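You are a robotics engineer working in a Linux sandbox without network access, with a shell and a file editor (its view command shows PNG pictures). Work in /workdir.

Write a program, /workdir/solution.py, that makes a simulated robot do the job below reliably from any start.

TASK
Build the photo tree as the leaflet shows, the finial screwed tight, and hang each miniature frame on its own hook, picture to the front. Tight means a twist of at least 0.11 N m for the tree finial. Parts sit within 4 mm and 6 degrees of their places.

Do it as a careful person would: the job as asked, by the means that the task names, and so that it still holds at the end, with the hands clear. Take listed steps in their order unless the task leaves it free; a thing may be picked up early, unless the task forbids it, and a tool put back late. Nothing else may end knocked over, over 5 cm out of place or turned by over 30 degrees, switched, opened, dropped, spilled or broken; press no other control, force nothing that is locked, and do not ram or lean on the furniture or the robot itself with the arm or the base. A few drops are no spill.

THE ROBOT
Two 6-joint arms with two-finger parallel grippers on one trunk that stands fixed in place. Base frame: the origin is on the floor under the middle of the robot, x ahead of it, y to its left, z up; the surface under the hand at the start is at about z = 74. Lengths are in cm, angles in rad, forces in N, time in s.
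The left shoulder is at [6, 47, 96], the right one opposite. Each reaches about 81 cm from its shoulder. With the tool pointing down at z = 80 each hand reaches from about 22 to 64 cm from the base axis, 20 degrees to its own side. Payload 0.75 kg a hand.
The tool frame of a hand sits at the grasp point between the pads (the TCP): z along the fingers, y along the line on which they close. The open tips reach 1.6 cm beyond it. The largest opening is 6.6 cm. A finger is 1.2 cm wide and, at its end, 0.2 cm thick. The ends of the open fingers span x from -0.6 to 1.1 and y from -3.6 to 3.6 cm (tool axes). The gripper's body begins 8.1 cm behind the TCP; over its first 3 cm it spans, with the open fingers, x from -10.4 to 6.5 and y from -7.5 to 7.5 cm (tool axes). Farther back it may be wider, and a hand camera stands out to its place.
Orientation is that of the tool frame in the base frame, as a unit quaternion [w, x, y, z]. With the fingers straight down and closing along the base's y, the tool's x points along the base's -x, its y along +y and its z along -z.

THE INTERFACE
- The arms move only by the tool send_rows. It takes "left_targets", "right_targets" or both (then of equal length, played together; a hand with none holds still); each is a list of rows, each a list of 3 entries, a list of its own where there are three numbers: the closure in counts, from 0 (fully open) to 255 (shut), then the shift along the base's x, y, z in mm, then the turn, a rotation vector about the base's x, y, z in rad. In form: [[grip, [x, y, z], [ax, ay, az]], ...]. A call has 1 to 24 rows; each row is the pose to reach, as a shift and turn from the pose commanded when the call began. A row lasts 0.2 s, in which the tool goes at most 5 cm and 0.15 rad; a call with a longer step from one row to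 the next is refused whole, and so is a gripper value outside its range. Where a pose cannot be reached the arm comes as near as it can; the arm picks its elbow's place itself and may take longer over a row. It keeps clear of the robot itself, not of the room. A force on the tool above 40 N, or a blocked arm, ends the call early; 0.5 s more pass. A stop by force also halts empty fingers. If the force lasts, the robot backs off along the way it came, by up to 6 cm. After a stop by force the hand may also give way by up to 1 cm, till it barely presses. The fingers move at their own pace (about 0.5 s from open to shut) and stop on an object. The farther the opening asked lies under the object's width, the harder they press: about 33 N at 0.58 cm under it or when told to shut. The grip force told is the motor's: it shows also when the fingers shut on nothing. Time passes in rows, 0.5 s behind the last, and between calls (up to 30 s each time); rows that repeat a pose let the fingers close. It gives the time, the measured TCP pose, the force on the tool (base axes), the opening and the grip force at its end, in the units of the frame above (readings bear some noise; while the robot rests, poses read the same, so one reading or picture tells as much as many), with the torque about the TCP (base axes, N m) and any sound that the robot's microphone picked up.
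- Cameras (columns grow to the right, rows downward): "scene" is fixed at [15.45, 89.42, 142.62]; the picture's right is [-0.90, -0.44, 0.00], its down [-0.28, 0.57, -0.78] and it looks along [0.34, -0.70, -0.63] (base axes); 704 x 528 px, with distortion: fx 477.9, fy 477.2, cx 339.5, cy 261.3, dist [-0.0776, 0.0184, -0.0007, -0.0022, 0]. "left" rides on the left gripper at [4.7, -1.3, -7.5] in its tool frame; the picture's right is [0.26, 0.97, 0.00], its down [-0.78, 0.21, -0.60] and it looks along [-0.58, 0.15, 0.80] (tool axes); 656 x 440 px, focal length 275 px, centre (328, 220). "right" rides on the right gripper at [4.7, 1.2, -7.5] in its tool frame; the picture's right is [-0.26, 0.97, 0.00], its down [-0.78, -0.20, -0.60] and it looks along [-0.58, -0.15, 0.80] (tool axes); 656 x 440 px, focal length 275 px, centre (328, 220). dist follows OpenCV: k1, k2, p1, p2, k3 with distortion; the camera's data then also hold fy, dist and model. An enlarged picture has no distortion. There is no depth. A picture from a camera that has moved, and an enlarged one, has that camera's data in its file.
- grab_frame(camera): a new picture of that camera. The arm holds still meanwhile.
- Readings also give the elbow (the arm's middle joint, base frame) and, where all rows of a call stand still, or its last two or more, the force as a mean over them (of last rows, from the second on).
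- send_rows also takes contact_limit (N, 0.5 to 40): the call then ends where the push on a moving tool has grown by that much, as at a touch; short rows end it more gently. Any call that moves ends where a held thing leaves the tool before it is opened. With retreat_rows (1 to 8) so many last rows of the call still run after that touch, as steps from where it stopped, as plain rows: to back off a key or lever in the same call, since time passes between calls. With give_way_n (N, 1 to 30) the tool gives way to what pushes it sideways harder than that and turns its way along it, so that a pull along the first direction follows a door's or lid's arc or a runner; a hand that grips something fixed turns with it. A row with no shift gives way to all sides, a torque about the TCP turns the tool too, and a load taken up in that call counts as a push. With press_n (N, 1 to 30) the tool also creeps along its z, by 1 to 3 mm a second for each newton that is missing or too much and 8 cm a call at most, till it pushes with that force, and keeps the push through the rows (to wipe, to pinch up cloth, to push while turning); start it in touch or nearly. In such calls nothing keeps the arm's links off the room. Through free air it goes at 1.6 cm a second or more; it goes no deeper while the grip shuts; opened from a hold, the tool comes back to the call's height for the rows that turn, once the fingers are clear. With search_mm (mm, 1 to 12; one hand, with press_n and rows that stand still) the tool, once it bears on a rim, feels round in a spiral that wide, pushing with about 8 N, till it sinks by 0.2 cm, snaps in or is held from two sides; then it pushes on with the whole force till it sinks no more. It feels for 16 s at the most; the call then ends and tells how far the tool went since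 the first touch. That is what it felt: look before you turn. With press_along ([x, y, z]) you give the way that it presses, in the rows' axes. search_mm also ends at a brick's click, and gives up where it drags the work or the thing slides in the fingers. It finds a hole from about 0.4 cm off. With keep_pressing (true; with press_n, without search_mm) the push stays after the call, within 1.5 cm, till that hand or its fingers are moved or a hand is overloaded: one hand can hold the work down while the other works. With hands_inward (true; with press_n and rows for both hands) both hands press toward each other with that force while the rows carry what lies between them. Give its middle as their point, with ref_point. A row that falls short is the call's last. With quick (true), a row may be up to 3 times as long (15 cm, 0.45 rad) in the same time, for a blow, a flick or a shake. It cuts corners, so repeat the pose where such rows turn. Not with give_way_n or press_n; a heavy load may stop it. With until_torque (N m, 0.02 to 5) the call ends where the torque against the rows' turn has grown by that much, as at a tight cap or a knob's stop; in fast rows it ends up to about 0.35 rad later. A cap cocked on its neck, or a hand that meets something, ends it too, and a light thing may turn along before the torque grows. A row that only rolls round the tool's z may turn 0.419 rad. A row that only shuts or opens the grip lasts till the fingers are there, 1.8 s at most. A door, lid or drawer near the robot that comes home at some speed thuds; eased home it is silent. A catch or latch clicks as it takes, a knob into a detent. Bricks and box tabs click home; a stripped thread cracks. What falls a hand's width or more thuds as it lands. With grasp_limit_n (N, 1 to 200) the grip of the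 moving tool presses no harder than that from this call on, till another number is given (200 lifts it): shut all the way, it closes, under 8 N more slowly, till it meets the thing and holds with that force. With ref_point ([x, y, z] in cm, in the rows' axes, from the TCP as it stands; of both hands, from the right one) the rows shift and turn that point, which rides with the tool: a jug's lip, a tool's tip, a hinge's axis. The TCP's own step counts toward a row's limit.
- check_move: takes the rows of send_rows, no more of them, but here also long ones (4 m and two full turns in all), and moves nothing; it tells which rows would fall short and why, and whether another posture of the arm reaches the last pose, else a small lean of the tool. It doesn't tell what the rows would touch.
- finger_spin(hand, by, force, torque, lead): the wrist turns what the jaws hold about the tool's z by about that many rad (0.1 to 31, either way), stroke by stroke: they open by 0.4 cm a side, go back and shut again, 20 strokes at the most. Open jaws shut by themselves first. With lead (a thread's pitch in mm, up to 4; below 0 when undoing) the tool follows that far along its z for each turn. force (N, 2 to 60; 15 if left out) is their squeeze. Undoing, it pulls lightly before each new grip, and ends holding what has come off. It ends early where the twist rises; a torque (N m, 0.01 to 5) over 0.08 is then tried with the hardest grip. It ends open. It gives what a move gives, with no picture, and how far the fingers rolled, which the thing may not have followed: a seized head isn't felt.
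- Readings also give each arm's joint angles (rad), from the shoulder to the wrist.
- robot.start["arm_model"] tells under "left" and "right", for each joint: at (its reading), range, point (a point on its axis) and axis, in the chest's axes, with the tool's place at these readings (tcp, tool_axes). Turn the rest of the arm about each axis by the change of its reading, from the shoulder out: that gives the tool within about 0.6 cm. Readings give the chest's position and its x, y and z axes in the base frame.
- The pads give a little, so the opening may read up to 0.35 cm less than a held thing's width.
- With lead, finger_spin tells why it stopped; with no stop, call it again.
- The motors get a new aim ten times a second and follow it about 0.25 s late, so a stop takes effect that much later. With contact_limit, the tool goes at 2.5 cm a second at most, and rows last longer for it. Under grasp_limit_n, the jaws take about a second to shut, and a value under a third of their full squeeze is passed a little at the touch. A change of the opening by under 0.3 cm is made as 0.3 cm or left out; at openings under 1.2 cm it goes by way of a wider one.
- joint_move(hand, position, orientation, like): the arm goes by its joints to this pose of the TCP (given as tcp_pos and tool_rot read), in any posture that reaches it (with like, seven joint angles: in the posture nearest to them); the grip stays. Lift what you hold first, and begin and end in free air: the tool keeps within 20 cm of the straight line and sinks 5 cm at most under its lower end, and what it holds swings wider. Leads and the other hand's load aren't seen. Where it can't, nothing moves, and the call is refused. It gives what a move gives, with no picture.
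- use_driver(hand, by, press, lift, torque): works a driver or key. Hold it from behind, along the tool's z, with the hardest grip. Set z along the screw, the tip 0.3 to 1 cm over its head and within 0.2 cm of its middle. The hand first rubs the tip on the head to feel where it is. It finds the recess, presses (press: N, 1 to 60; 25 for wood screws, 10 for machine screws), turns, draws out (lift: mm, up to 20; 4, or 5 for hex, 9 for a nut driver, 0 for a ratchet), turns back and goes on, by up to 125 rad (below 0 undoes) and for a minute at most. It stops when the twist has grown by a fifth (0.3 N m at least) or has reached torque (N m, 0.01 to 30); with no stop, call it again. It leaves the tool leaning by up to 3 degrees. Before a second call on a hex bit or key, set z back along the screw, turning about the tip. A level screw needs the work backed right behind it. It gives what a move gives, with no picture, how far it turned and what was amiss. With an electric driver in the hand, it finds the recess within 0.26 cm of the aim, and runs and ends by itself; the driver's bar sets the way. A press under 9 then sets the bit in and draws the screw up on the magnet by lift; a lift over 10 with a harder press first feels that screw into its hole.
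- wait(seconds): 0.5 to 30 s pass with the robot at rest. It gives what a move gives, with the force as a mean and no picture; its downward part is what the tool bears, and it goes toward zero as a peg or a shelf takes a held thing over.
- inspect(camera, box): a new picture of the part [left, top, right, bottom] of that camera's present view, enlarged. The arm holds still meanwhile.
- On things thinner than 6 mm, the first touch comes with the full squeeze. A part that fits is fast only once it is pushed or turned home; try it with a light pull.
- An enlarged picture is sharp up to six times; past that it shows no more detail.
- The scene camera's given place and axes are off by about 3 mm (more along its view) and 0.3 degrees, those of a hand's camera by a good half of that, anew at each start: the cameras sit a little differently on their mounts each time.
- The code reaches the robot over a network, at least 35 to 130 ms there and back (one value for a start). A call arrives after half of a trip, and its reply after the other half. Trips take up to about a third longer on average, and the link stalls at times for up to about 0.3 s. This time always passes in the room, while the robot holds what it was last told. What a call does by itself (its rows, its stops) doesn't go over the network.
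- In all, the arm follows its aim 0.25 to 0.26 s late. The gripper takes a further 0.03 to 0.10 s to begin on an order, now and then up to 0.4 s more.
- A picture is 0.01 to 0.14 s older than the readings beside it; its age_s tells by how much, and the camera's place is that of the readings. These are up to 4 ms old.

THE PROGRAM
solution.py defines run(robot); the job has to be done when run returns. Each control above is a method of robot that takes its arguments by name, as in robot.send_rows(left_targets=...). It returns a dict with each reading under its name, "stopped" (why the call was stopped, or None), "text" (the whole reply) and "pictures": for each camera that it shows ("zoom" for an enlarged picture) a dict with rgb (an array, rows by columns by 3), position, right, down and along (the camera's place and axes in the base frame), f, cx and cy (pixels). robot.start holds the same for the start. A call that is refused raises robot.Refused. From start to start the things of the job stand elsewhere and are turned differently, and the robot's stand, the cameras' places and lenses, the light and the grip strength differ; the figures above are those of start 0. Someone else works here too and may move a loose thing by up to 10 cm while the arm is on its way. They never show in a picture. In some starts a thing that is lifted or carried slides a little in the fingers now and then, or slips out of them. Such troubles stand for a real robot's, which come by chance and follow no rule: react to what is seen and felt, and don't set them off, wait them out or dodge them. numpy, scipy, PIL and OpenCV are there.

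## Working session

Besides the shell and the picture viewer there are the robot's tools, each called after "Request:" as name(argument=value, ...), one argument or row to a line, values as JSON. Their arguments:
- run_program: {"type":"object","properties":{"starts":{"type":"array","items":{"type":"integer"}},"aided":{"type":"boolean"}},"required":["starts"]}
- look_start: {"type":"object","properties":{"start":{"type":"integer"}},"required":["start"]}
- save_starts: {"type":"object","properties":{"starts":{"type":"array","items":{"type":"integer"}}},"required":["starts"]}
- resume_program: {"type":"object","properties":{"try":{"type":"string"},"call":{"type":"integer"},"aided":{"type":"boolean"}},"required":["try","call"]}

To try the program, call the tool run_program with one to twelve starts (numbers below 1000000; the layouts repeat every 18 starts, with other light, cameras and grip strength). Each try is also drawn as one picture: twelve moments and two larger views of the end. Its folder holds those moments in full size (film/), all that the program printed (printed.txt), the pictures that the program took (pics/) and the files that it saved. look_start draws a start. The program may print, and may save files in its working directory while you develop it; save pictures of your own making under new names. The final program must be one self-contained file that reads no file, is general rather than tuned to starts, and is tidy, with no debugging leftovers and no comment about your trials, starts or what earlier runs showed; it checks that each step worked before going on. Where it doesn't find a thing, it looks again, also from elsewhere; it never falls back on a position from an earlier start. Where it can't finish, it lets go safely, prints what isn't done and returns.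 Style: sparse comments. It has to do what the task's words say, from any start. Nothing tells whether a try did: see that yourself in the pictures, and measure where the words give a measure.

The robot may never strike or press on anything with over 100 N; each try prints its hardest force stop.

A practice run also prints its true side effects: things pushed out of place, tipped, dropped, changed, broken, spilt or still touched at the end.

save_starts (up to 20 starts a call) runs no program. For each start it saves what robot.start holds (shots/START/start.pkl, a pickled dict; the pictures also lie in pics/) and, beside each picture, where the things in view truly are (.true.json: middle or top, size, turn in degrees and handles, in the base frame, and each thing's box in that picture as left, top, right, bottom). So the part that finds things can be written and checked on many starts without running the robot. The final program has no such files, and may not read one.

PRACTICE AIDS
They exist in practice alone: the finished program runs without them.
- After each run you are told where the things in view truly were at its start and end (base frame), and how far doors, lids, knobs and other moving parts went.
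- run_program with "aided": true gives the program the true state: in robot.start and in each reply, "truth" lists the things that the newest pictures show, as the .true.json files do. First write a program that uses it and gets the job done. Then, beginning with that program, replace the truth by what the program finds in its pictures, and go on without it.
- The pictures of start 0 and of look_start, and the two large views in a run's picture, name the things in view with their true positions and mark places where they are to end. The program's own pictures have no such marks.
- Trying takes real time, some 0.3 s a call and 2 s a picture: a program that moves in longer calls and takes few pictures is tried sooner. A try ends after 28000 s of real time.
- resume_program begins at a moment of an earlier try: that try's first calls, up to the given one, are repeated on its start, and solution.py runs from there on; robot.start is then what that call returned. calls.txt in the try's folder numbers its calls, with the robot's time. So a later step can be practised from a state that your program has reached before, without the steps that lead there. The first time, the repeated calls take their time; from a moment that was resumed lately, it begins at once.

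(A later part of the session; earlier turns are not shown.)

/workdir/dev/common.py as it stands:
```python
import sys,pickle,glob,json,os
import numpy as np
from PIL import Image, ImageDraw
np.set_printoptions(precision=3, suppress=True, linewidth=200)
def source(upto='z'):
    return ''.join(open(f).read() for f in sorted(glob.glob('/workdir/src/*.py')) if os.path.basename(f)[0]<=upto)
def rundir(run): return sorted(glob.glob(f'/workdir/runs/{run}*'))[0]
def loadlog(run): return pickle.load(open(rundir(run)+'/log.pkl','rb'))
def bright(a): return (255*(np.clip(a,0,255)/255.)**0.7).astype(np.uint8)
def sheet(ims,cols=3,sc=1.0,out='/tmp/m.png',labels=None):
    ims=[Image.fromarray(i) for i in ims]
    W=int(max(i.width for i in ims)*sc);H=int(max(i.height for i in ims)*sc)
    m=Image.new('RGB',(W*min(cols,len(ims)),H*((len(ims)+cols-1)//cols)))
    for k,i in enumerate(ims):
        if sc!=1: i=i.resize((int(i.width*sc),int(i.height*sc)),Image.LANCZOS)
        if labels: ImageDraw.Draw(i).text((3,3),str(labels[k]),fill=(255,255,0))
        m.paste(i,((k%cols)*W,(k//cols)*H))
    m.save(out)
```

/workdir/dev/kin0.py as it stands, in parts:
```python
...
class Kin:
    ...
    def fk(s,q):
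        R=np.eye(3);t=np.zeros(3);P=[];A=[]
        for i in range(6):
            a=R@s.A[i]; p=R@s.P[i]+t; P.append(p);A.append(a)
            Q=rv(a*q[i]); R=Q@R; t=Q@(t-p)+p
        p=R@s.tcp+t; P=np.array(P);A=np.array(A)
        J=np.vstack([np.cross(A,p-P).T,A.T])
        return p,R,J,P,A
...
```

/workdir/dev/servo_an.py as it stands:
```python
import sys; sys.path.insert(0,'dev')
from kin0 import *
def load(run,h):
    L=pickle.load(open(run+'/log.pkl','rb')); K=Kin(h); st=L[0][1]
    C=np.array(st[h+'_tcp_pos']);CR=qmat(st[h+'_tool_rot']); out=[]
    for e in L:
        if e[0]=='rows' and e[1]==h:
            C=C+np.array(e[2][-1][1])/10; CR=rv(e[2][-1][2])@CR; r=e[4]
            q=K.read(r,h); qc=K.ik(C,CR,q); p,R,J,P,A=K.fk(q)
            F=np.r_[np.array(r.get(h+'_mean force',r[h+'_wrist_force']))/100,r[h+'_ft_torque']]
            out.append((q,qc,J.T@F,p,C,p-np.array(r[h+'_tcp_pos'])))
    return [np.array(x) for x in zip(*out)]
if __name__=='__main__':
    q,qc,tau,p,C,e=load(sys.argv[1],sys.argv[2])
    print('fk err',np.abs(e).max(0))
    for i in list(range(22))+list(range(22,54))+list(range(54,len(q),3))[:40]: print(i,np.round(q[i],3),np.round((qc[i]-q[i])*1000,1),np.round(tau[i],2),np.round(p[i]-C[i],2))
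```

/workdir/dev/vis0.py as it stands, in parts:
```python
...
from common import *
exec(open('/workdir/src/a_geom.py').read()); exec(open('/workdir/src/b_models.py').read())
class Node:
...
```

View /workdir/start0/pics/000_scene.png

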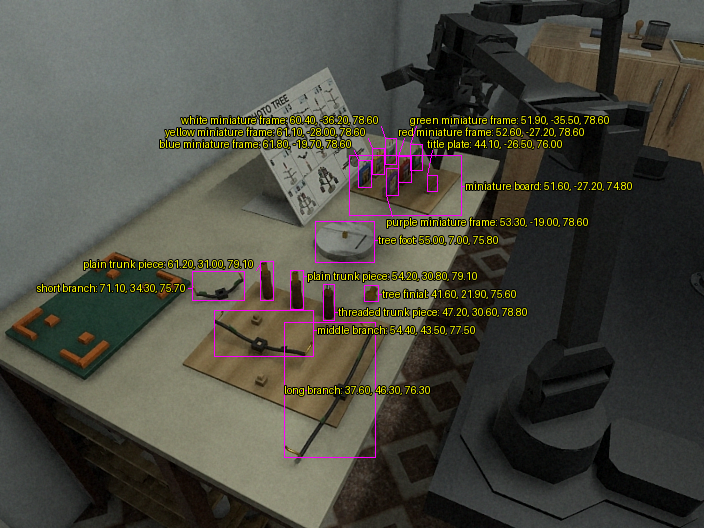

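```bash
cd /workdir; cat shots/0/pics/*scene.true.json | head -c 5000; ls shots/0 shots/0/pics; ls runs/008_start4 | head; cat runs/008_start4/calls.txt | head -20
```

```text
{"time_s": 0.0, "things": [{"name": "plain trunk piece", "centre": [61.2, 31.0, 79.1], "size": [2.1, 2.1, 9.1], "yaw": -88.0, "tilt": 0, "foot_top_z": [74.6, 83.7], "box": [260, 261, 273, 300]}, {"name": "long branch", "centre": [37.6, 46.3, 76.3], "size": [28.8, 4.0, 3.4], "yaw": 91.0, "tilt": 0, "foot_top_z": [74.6, 78.0], "box": [284, 322, 375, 457]}, {"name": "plain trunk piece", "centre": [54.2, 30.8, 79.1], "size": [2.1, 2.1, 9.1], "yaw": -88.0, "tilt": 0, "foot_top_z": [74.6, 83.7], "box": [290, 270, 303, 309]}, {"name": "middle branch", "centre": [54.4, 43.5, 77.5], "size": [19.8, 4.0, 3.4], "yaw": 2.0, "tilt": 0, "foot_top_z": [75.8, 79.2], "box": [214, 310, 313, 356]}, {"name": "threaded trunk piece", "centre": [47.2, 30.6, 78.8], "size": [2.1, 2.1, 8.5], "yaw": -88.0, "tilt": 0, "foot_top_z": [74.6, 83.1], "box": [323, 284, 334, 320]}, {"name": "short branch", "centre": [71.1, 34.3, 75.7], "size": [10.9, 4.0, 3.4], "yaw": 53.0, "tilt": 0, "foot_top_z": [74.0, 77.4], "box": [192, 271, 244, 300]}, {"name": "title plate", "centre": [44.1, -26.5, 76.0], "size": [6.0, 0.4, 2.8], "yaw": -95.0, "tilt": 0, "foot_top_z": [74.6, 77.4], "box": [427, 175, 437, 191]}, {"name": "red miniature frame", "centre": [52.6, -27.2, 78.6], "size": [5.2, 1.0, 8.0], "yaw": -95.0, "tilt": 0, "foot_top_z": [74.6, 82.6], "box": [398, 156, 411, 182]}, {"name": "blue miniature frame", "centre": [61.8, -19.7, 78.6], "size": [5.2, 1.0, 8.0], "yaw": -95.0, "tilt": 0, "foot_top_z": [74.6, 82.6], "box": [358, 160, 371, 187]}, {"name": "green miniature frame", "centre": [51.9, -35.5, 78.6], "size": [5.2, 1.0, 8.0], "yaw":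 -95.0, "tilt": 0, "foot_top_z": [74.6, 82.6], "box": [410, 144, 422, 170]}, {"name": "yellow miniature frame", "centre": [61.1, -28.0, 78.6], "size": [5.2, 1.0, 8.0], "yaw": -95.0, "tilt": 0, "foot_top_z": [74.6, 82.6], "box": [372, 148, 384, 174]}, {"name": "white miniature frame", "centre": [60.4, -36.2, 78.6], "size": [5.2, 1.0, 8.0], "yaw": -95.0, "tilt": 0, "foot_top_z": [74.6, 82.6], "box": [385, 138, 396, 164]}, {"name": "purple miniature frame", "centre": [53.3, -19.0, 78.6], "size": [5.2, 1.0, 8.0], "yaw": -95.0, "tilt": 0, "foot_top_z": [74.6, 82.6], "box": [386, 168, 398, 195]}, {"name": "tree finial", "centre": [41.6, 21.9, 75.6], "size": [2.6, 2.6, 3.0], "yaw": 24.0, "tilt": 140, "foot_top_z": [73.3, 77.9], "box": [364, 285, 378, 301]}, {"name": "miniature board", "centre": [51.6, -27.2, 74.8], "size": [25.0, 24.0, 1.6], "yaw": -95.0, "tilt": 0, "foot_top_z": [74.0, 75.6], "box": [349, 155, 461, 215]}, {"name": "tree foot", "centre": [55.0, 7.0, 75.8], "size": [13.7, 13.7, 3.6], "yaw": -90.0, "tilt": 0, "foot_top_z": [74.0, 77.6], "box": [315, 221, 374, 262]}]}shots/0:
pics
start.pkl

shots/0/pics:
000_left.json
000_left.png
000_left.true.json
000_right.json
000_right.png
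000_right.true.json
000_scene.json
000_scene.png
000_scene.true.json
calls.txt
film
film.png
log.pkl
pics
printed.txt
solution.py
1 4.0 s send_rows
2 6.5 s send_rows
3 6.6 s grab_frame
4 6.8 s inspect
5 6.9 s inspect
6 7.0 s inspect
7 7.2 s inspect
8 7.3 s inspect
9 9.0 s send_rows
10 9.1 s grab_frame
11 9.2 s inspect
12 10.9 s send_rows
13 11.0 s grab_frame
14 11.1 s inspect
15 12.9 s send_rows
16 13.1 s grab_frame
17 13.2 s inspect
18 14.8 s send_rows
19 14.9 s grab_frame
20 15.1 s inspect
```

```bash
cd /workdir; df -h . | tail -1; du -sh runs; ls runs/008_start4/pics | head -8; cat runs/008_start4/pics/004*.json; echo; python3 - <<'E'
import pickle,json,glob,numpy as np
np.set_printoptions(precision=2,suppress=True,linewidth=200)
for s in range(18):
    d=pickle.load(open(f'shots/{s}/start.pkl','rb'))
    T=json.load(open(f'shots/{s}/pics/000_scene.true.json'))['things']
    g=lambda n:[ (t['centre'][:2],t['yaw']) for t in T if t['name']==n]
    print(s,np.array(d['left_joint angles'])[[0,1,3,4,5,6]],np.array(d['right_joint angles'])[[0,1,3,4,5,6]],g('tree foot'),g('miniature board'),g('threaded trunk piece'),np.round(d['pictures']['scene']['position']))
print([k for k in d]); print(d['pictures']['scene'].keys())
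E
```

```text
/dev/vda        252G  1.9G   80G   3% /
362M	runs
000_left.json
000_left.png
000_right.json
000_right.png
000_scene.json
000_scene.png
004_scene.json
004_scene.png
{"position": [-28.72, 71.05, 184.17], "right": [-0.7715, -0.6363, 0.0], "down": [-0.4531, 0.5494, -0.702], "along": [0.4467, -0.5416, -0.7122], "f": 674.1, "cx": 339.5, "cy": 261.3, "fy": 673.1, "dist": [-0.0776, 0.0184, -0.0007, -0.0022, 0], "model": "radial", "age_s": 0.086}
0 [0.89 0.21 1.28 0.   1.66 0.89] [0.9  0.28 1.28 0.   1.59 0.9 ] [([55.0, 7.0], -90.0)] [([51.6, -27.2], -95.0)] [([47.2, 30.6], -88.0)] [ 15.  89. 143.]
1 [0.89 0.21 1.33 0.   1.62 0.89] [0.92 0.38 1.31 0.   1.46 0.92] [([45.0, 7.0], -90.0)] [([41.1, -26.1], -95.0)] [([37.3, 31.9], -95.0)] [ -4. -68. 195.]
2 [ 0.95  0.49  1.13 -0.    1.53  0.95] [0.63 0.12 1.49 0.   1.54 0.63] [([50.0, -8.0], -90.0)] [] [([40.4, 18.3], -95.0)] [-22. -75. 191.]
3 [ 0.67 -0.02  1.55  0.    1.62  0.67] [1.06 0.33 1.1  0.   1.73 1.06] [([50.0, 12.0], -90.0)] [([44.5, -17.4], -96.0)] [([39.7, 39.5], -104.0)] [-14.  76. 195.]
4 [1.01 0.79 0.7  0.   1.67 1.  ] [0.37 0.   1.7  0.   1.45 0.37] [([45.0, -8.0], -90.0)] [([41.1, -40.0], -86.0)] [([35.8, 18.7], -96.0)] [-29.  71. 184.]
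5 [0.94 0.47 1.05 0.   1.63 0.94] [0.59 0.2  1.45 0.   1.51 0.59] [([50.0, 2.0], -90.0)] [([46.7, -32.1], -93.0)] [([42.4, 25.8], -85.0)] [ -7.  65. 195.]
6 [-0.56  0.06  1.72 -0.    1.4  -0.56] [0.51 0.2  1.41 0.   1.55 0.51] [([55.0, -3.0], -90.0)] [([50.2, -35.3], -87.0)] [([48.6, 18.3], -94.0)] [-32. -86. 224.]
7 [0.92 0.36 1.17 0.   1.63 0.92] [0.87 0.07 1.4  0.   1.69 0.87] [([50.0, 2.0], -90.0)] [([45.0, -29.8], -93.0)] [([42.7, 26.1], -84.0)] [ 21. -59. 165.]
8 [ 0.87  0.11  1.39 -0.    1.65  0.87] [0.74 0.28 1.46 0.   1.41 0.74] [] [([41.3, -24.1], -101.0)] [([39.8, 25.7], -84.0)] [ -6. -60. 195.]
9 [1.06 0.34 1.13 0.   1.69 1.06] [0.49 0.11 1.4  0.   1.65 0.49] [([50.0, -3.0], -90.0)] [([44.0, -32.4], -101.0)] [([41.1, 22.9], -101.0)] [-19. -76. 181.]
10 [0.92 0.37 1.14 0.   1.65 0.92] [ 0.74  0.28  1.46 -0.    1.41  0.74] [([50.0, 2.0], -90.0)] [([44.0, -32.1], -95.0)] [([41.8, 29.5], -94.0)] [-11. -81. 182.]
11 [0.93 0.43 1.19 0.   1.53 0.93] [ 0.87  0.07  1.45 -0.    1.64  0.87] [([50.0, -3.0], -90.0)] [] [([40.9, 21.6], -93.0)] [ 23. -75. 149.]
12 [0.74 0.28 1.42 0.   1.46 0.74] [-0.76  0.04  1.57 -0.    1.57 -0.76] [([60.0, 7.0], -90.0)] [] [([50.5, 28.1], -89.0)] [  2. -85. 206.]
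13 [1.08 0.48 0.95 0.   1.73 1.08] [0.43 0.12 1.53 0.   1.51 0.43] [([55.0, -8.0], -90.0)] [([49.6, -41.0], -93.0)] [([46.1, 20.4], -95.0)] [ 13. -56. 170.]
14 [0.92 0.37 1.18 0.   1.61 0.92] [-0.95  0.04  1.55 -0.    1.59 -0.95] [([60.0, -3.0], -90.0)] [] [([51.4, 18.9], -101.0)] [  13. -116.  191.]
15 [1.07 0.38 1.05 0.   1.72 1.07] [ 0.33 -0.02  1.76  0.    1.42  0.33] [([55.0, -8.0], -90.0)] [([50.8, -41.0], -102.0)] [([45.0, 15.0], -94.0)] [ 13. -70. 158.]
16 [0.46 0.05 1.77 0.   1.33 0.46] [ 0.93  0.38  1.22 -0.    1.55  0.93] [] [([38.8, -16.4], -95.0)] [([38.9, 39.3], -88.0)] [-13.  66. 174.]
17 [ 0.72  0.21  1.56 -0.    1.39  0.72] [0.9  0.24 1.43 0.   1.49 0.89] [([45.0, 7.0], -90.0)] [] [([37.2, 27.4], -95.0)] [-43.  97. 171.]
['stopped', 'text', 't', 'left_tcp_pos', 'left_tool_rot', 'left_wrist_force', 'left_ft_torque', 'left_grip_width', 'left_grip_force', 'left_joint angles', 'left_elbow', 'right_tcp_pos', 'right_tool_rot', 'right_wrist_force', 'right_ft_torque', 'right_grip_width', 'right_grip_force', 'right_joint angles', 'right_elbow', 'chest position', 'chest axes', 'pictures', 'arm_model']
dict_keys(['position', 'right', 'down', 'along', 'f', 'cx', 'cy', 'fy', 'dist', 'model', 'age_s', 'rgb'])
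```

```bash
cd /workdir; python3 - <<'E'
import sys; sys.path.insert(0,'dev')
from common import *
sheet([bright(np.array(Image.open(f'shots/{s}/pics/000_scene.png').convert('RGB'))) for s in (6,14,17,13)],cols=2)
E
```

```text
(no output)
```

View /tmp/m.png

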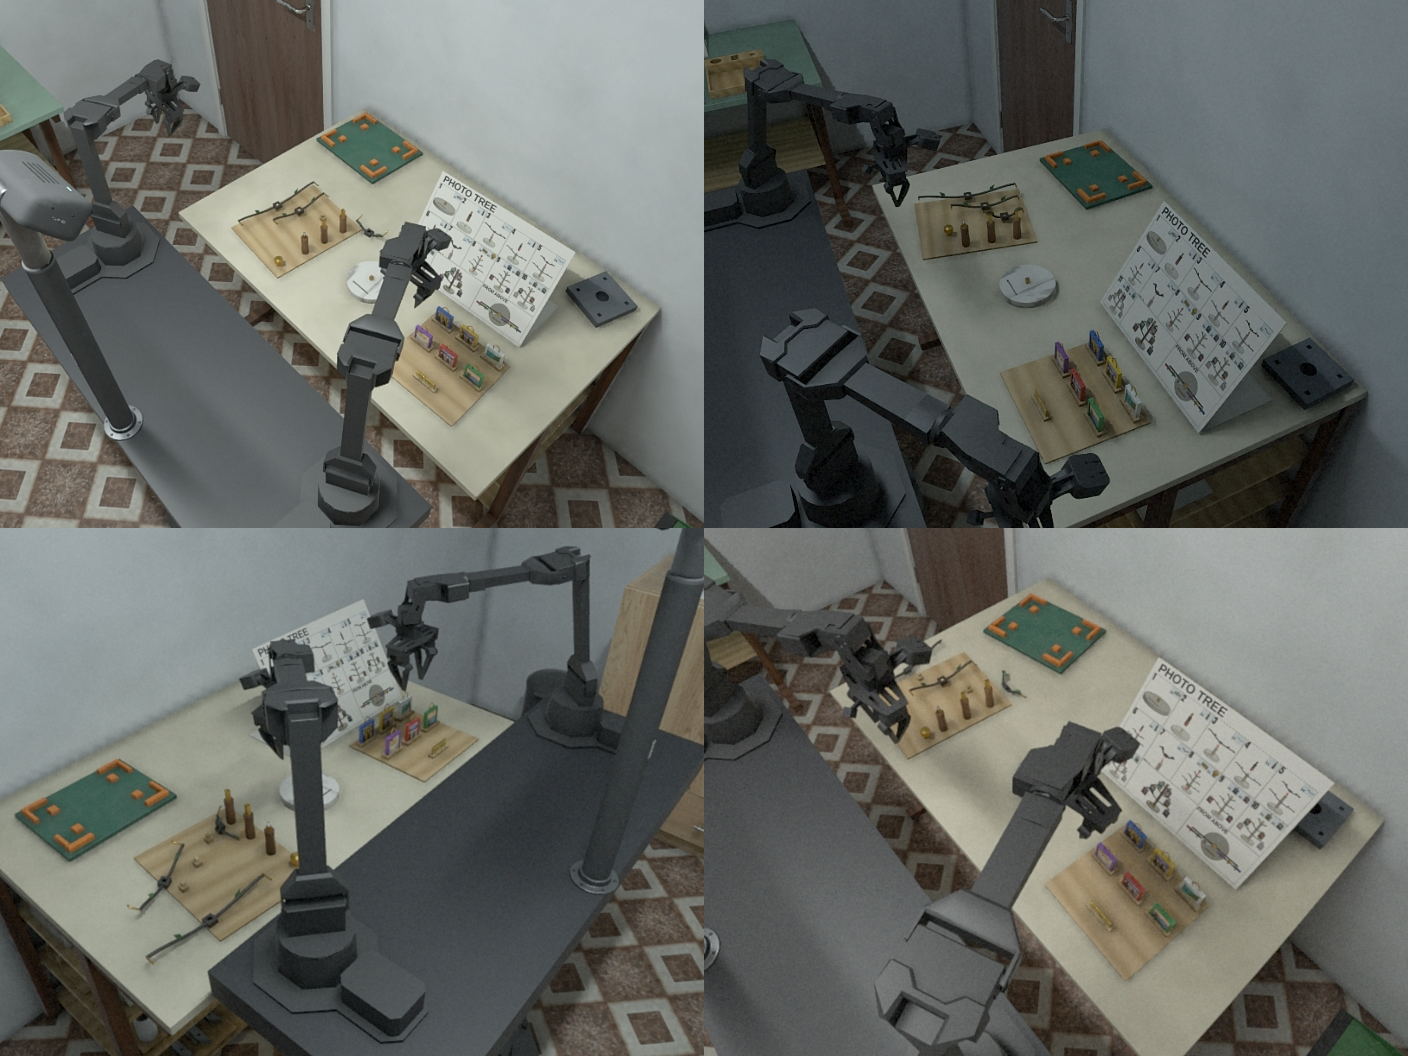

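```bash
cd /workdir; cp src/b_models.py dev/b_models_old.py; sed -i 's#/workdir/src/b_models.py#/workdir/dev/b_models_old.py#' dev/vis0.py
cat > src/a_geom.py <<'E'
"""Builds the photo tree with two soft arms, guided by fitting part models to camera edges."""
import itertools
from functools import cached_property, lru_cache

import cv2
import numpy as np
from scipy.linalg import block_diag
from scipy.sparse.csgraph import dijkstra
from scipy.spatial import ConvexHull
from scipy.spatial.distance import cdist
from scipy.spatial.transform import Rotation

# Lengths are in cm. Poses are 4x4 matrices. A part's own axes: x right, y back, z up.
TABLE = 74.0
X, Y, Z = np.eye(3)
DEG = np.pi / 180
RANDOM = np.random.default_rng(0)


class Trouble(Exception):
    """A step did not work."""


# ---------------------------------------------------------------- geometry

def rot(v):
    return cv2.Rodrigues(np.asarray(v, float))[0]


def rotvec(R):
    return Rotation.from_matrix(R[:3, :3]).as_rotvec()


def pose(p=(0, 0, 0), R=None):
    T = np.eye(4)
    T[:3, 3] = p
    if R is not None:
        T[:3, :3] = R[:3, :3]
    return T


def shift(x=0.0, y=0.0, z=0.0):
    return pose((x, y, z))


def turn(axis, degrees):
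    return pose(R=rot(np.asarray(axis) * degrees * DEG))


def inv(T):
    return pose(-T[:3, :3].T @ T[:3, 3], T[:3, :3].T)


def apply(T, P):
    return np.asarray(P, float) @ T[:3, :3].T + T[:3, 3]


def norm(v):
    return np.linalg.norm(v, axis=-1)


def unit(v):
    return v / (norm(v)[..., None] + 1e-12)


def gap(A, B):
    """Shift and turn, in base axes, that lead from pose B to pose A."""
    return np.r_[A[:3, 3] - B[:3, 3], rotvec(A[:3, :3] @ B[:3, :3].T)]


def nudged(T, d):
    return pose(T[:3, 3] + d[:3], rot(d[3:]) @ T[:3, :3])


def skew(v):
    return np.array([[0, -v[2], v[1]], [v[2], 0, -v[0]], [-v[1], v[0], 0]])


def adjoint(T):
    A = np.zeros((6, 6))
    A[:3, :3] = A[3:, 3:] = T[:3, :3]
    A[:3, 3:] = skew(T[:3, 3]) @ T[:3, :3]
    return A


def yaw_of(T):
    return np.arctan2(T[1, 0], T[0, 0]) / DEG


def tilt_of(T):
    return np.arccos(np.clip(T[2, 2], -1, 1)) / DEG


def wrap(degrees, period=360.0):
    return (degrees + period / 2) % period - period / 2


def levelled(T):
    return pose(T[:3, 3]) @ turn(Z, yaw_of(T))


def grid(*axes):
    return np.array(list(itertools.product(*axes)), float)


E
cat > src/b_models.py <<'E'
# ---------------------------------------------------------------- shapes

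class Solid:
    """A convex piece. Edges of faces whose normal is in `seams` are joints, not outlines."""

    def __init__(self, points, stuff, seams=(), creases=True, drawn=True):
        hull = ConvexHull(points)
        self.points, self.stuff = hull.points[hull.vertices], stuff
        self.triangles = hull.points[hull.simplices]
        self.planes = hull.equations[np.unique(hull.equations.round(4), axis=0, return_index=True)[1]]
        self.edges = []
        normals = hull.equations[:, :3]
        for i, k in itertools.product(range(len(normals) if drawn else 0), range(3)):
            j = hull.neighbors[i, k]
            bend = normals[i] @ normals[j]
            if j > i and bend < 0.9999 and all(max(normals[i] @ s, normals[j] @ s) < 0.999 for s in seams):
                a, b = hull.points[np.delete(hull.simplices[i], k)]
                self.edges.append(np.r_[a, b, normals[i], normals[j], creases and bend < 0.85])

    def surface(self, spacing):
        out = []
        for corners in self.triangles:
            n = int(norm(corners - np.roll(corners, 1, 0)).max() / spacing) + 1
            ij = np.array(np.triu_indices(n + 1)).T
            out.append(np.c_[ij[:, 0], ij[:, 1] - ij[:, 0], n - ij[:, 1]] / n @ corners)
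        P = np.vstack([self.points] + out)
        return P[np.unique(np.floor(P / spacing), axis=0, return_index=True)[1]]


def box(size, centre, stuff, **kw):
    return Solid(grid(*[(-0.5, 0.5)] * 3) * size + centre, stuff, **kw)


def rod(a, b, ra, rb, stuff, n=12, ends=(False, False), **kw):
    a, b = np.array(a, float), np.array(b, float)
    axis = unit(b - a)
    u = unit(np.cross(axis, Y if abs(axis[1]) < 0.9 else X))
    t = (np.arange(n) + 0.5) * 2 * np.pi / n
    ring = np.outer(np.cos(t), u) + np.outer(np.sin(t), np.cross(axis, u))
    seams = [s for s, shown in zip((-axis, axis), ends) if not shown]
    return Solid(np.vstack([a + ra * ring, b + rb * ring]), stuff, seams, **kw)


def wire(points, radius, stuff):
    return [rod(a, b, radius, radius, stuff) for a, b in zip(points, points[1:])]


def drum(z0, z1, r0, r1, stuff, n=32, ends=(True, True), **kw):
    return rod(Z * z0, Z * z1, r0, r1, stuff, n, ends, **kw)


def outline(corners, normal):
    """Edges drawn on a face, such as the rim of a hole."""
    corners = np.array(corners, float)
    return [np.r_[a, b, normal, normal, 1] for a, b in zip(corners, np.roll(corners, -1, 0))]


def rectangle(w, d, centre, normal=Z):
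    u, v = (X, Y) if abs(normal[2]) else (X, Z)
    corners = [centre + u * i * w / 2 + v * j * d / 2 for i, j in ((1, 1), (-1, 1), (-1, -1), (1, -1))]
    return outline(corners, normal)


class Model:
    def __init__(self, solids, marks=(), spacing=0.5):
        self.solids, self.spacing = solids, spacing
        E = np.array([e for s in solids for e in s.edges] + list(marks)).reshape(-1, 13)
        self.stuff = np.array([s.stuff for s in solids for _ in s.edges] + [""] * len(marks))
        self.a, self.b, self.n1, self.n2, self.crease = E[:, :3], E[:, 3:6], E[:, 6:9], E[:, 9:12], E[:, 12] > 0
        self.points = np.vstack([s.points for s in solids])
        self.low, self.high = self.points.min(0), self.points.max(0)
        self.centre = (self.low + self.high) / 2
        self.radius = norm(self.points - self.centre).max()
        self.planes = np.vstack([s.planes for s in solids])
        self.first = np.cumsum([0] + [len(s.planes) for s in solids[:-1]])

    @cached_property
    def cloud(self):
        return np.vstack([s.surface(self.spacing) for s in self.solids])

    def hides(self, eye, P, grow=0.0, skin=0.03):
        """Which points lie behind or in the model, as seen from the eye (all in the model's axes)."""
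        ray = unit(P - eye)
        near = norm(np.cross(self.centre - eye, ray)) < self.radius + 2 * grow
        hidden = np.zeros(len(P), bool)
        if near.any():
            N = self.planes[:, :3]
            start = N @ eye + self.planes[:, 3] - grow + 0.012
            rate = ray[near] @ N.T
            t = -start / np.where(abs(rate) < 1e-9, 1e-9, rate)
            enter = np.maximum.reduceat(np.where(rate <= -1e-9, t, 0), self.first, 1)
            leave = np.minimum.reduceat(np.where(rate > -1e-9, t, 1e9), self.first, 1)
            reach = norm(P[near] - eye)[:, None] - skin
            hidden[near] = (enter < np.minimum(leave, reach)).any(1)
        return hidden

    def depth(self, P):
        """Roughly how far points lie outside the model (negative inside)."""
        return np.maximum.reduceat(P @ self.planes[:, :3].T + self.planes[:, 3], self.first, 1).min(1)

    def clearance(self, P, limit):
        near = ((P > self.low - limit) & (P < self.high + limit)).all(1)
        return min(limit, self.depth(P[near]).min()) if near.any() else limit


E
cat > /tmp/fitservo.py <<'E'
import sys; sys.path.insert(0,'/workdir/dev')
from servo_an import *
import glob
for run in ('003_start1','004_start4','005_start4','007_start4','007_start22','008_start4'):
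  for h in('left','right'):
    try: q,qc,tau,p,C,e=load('/workdir/runs/'+run,h)
    except Exception as ex: continue
    if len(q)<8: continue
    K=Kin(h); G=[]
    for x in q:
        pp,R,J,P,A=K.fk(x); c=[(P[1]+P[2])/2,(P[2]+P[4])/2,P[4]+R[:,2]*8]; m=[.8,.8,.9]; first=[1,2,4]
        G.append([sum(m[k]*9.81*np.cross(c[k]-P[j],[0,0,-1])@A[j]/100 for k in range(3) if first[k]>=j or (k==2)) for j in range(6)])
    G=np.array(G); dq=np.diff(q,axis=0); lag=(qc-q)[1:]*1000; G=G[1:]
    out=[]
    for j in range(6):
        ok=(abs(dq[:,j])>0.004)&(abs(lag[:,j])<80); s=np.sign(dq[ok,j]); g=G[ok,j]
        A=np.c_[s,g] if j!=1 else np.c_[s,g,s*abs(g)]
        if j in(0,5): A=A[:,:1]
        if ok.sum()<5: out.append(None); continue
        x=np.linalg.lstsq(A,lag[ok,j],rcond=None)[0]; out.append((np.round(x,1).tolist(),round(float(np.std(lag[ok,j]-A@x)),1)))
    print(run,h,len(q),out)
E
python3 /tmp/fitservo.py
```

```text
007_start4 left 192 [([2.2], 4.8), ([-0.8, -0.2, 2.4], 12.6), ([7.2, -0.2], 12.4), ([2.2, 14.7], 7.7), ([4.3, 49.7], 12.4), ([2.5], 6.8)]
007_start4 right 56 [([2.8], 4.8), ([-4.5, -1.5, 3.1], 4.5), ([5.1, -1.9], 9.8), ([3.5, 17.9], 9.3), ([2.7, 4.4], 11.4), ([-0.1], 5.7)]
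007_start22 left 192 [([2.8], 3.6), ([-3.4, -0.2, 2.7], 12.2), ([5.2, -0.6], 14.9), ([2.9, 16.4], 6.4), ([3.0, 44.7], 12.2), ([3.3], 5.9)]
007_start22 right 56 [([2.4], 4.5), ([-5.7, -1.8, 3.3], 6.4), ([5.8, -0.3], 11.5), ([2.9, 10.5], 9.0), ([2.4, 8.6], 12.3), ([-0.0], 5.1)]
008_start4 left 25 [([3.0], 8.9), ([8.5, 2.2, 0.5], 20.8), ([9.8, 5.0], 15.0), ([12.7, -87.2], 12.1), ([3.4, 90.0], 24.6), ([11.8], 25.3)]
008_start4 right 26 [([3.2], 5.8), None, None, None, None, ([2.8], 8.8)]
```

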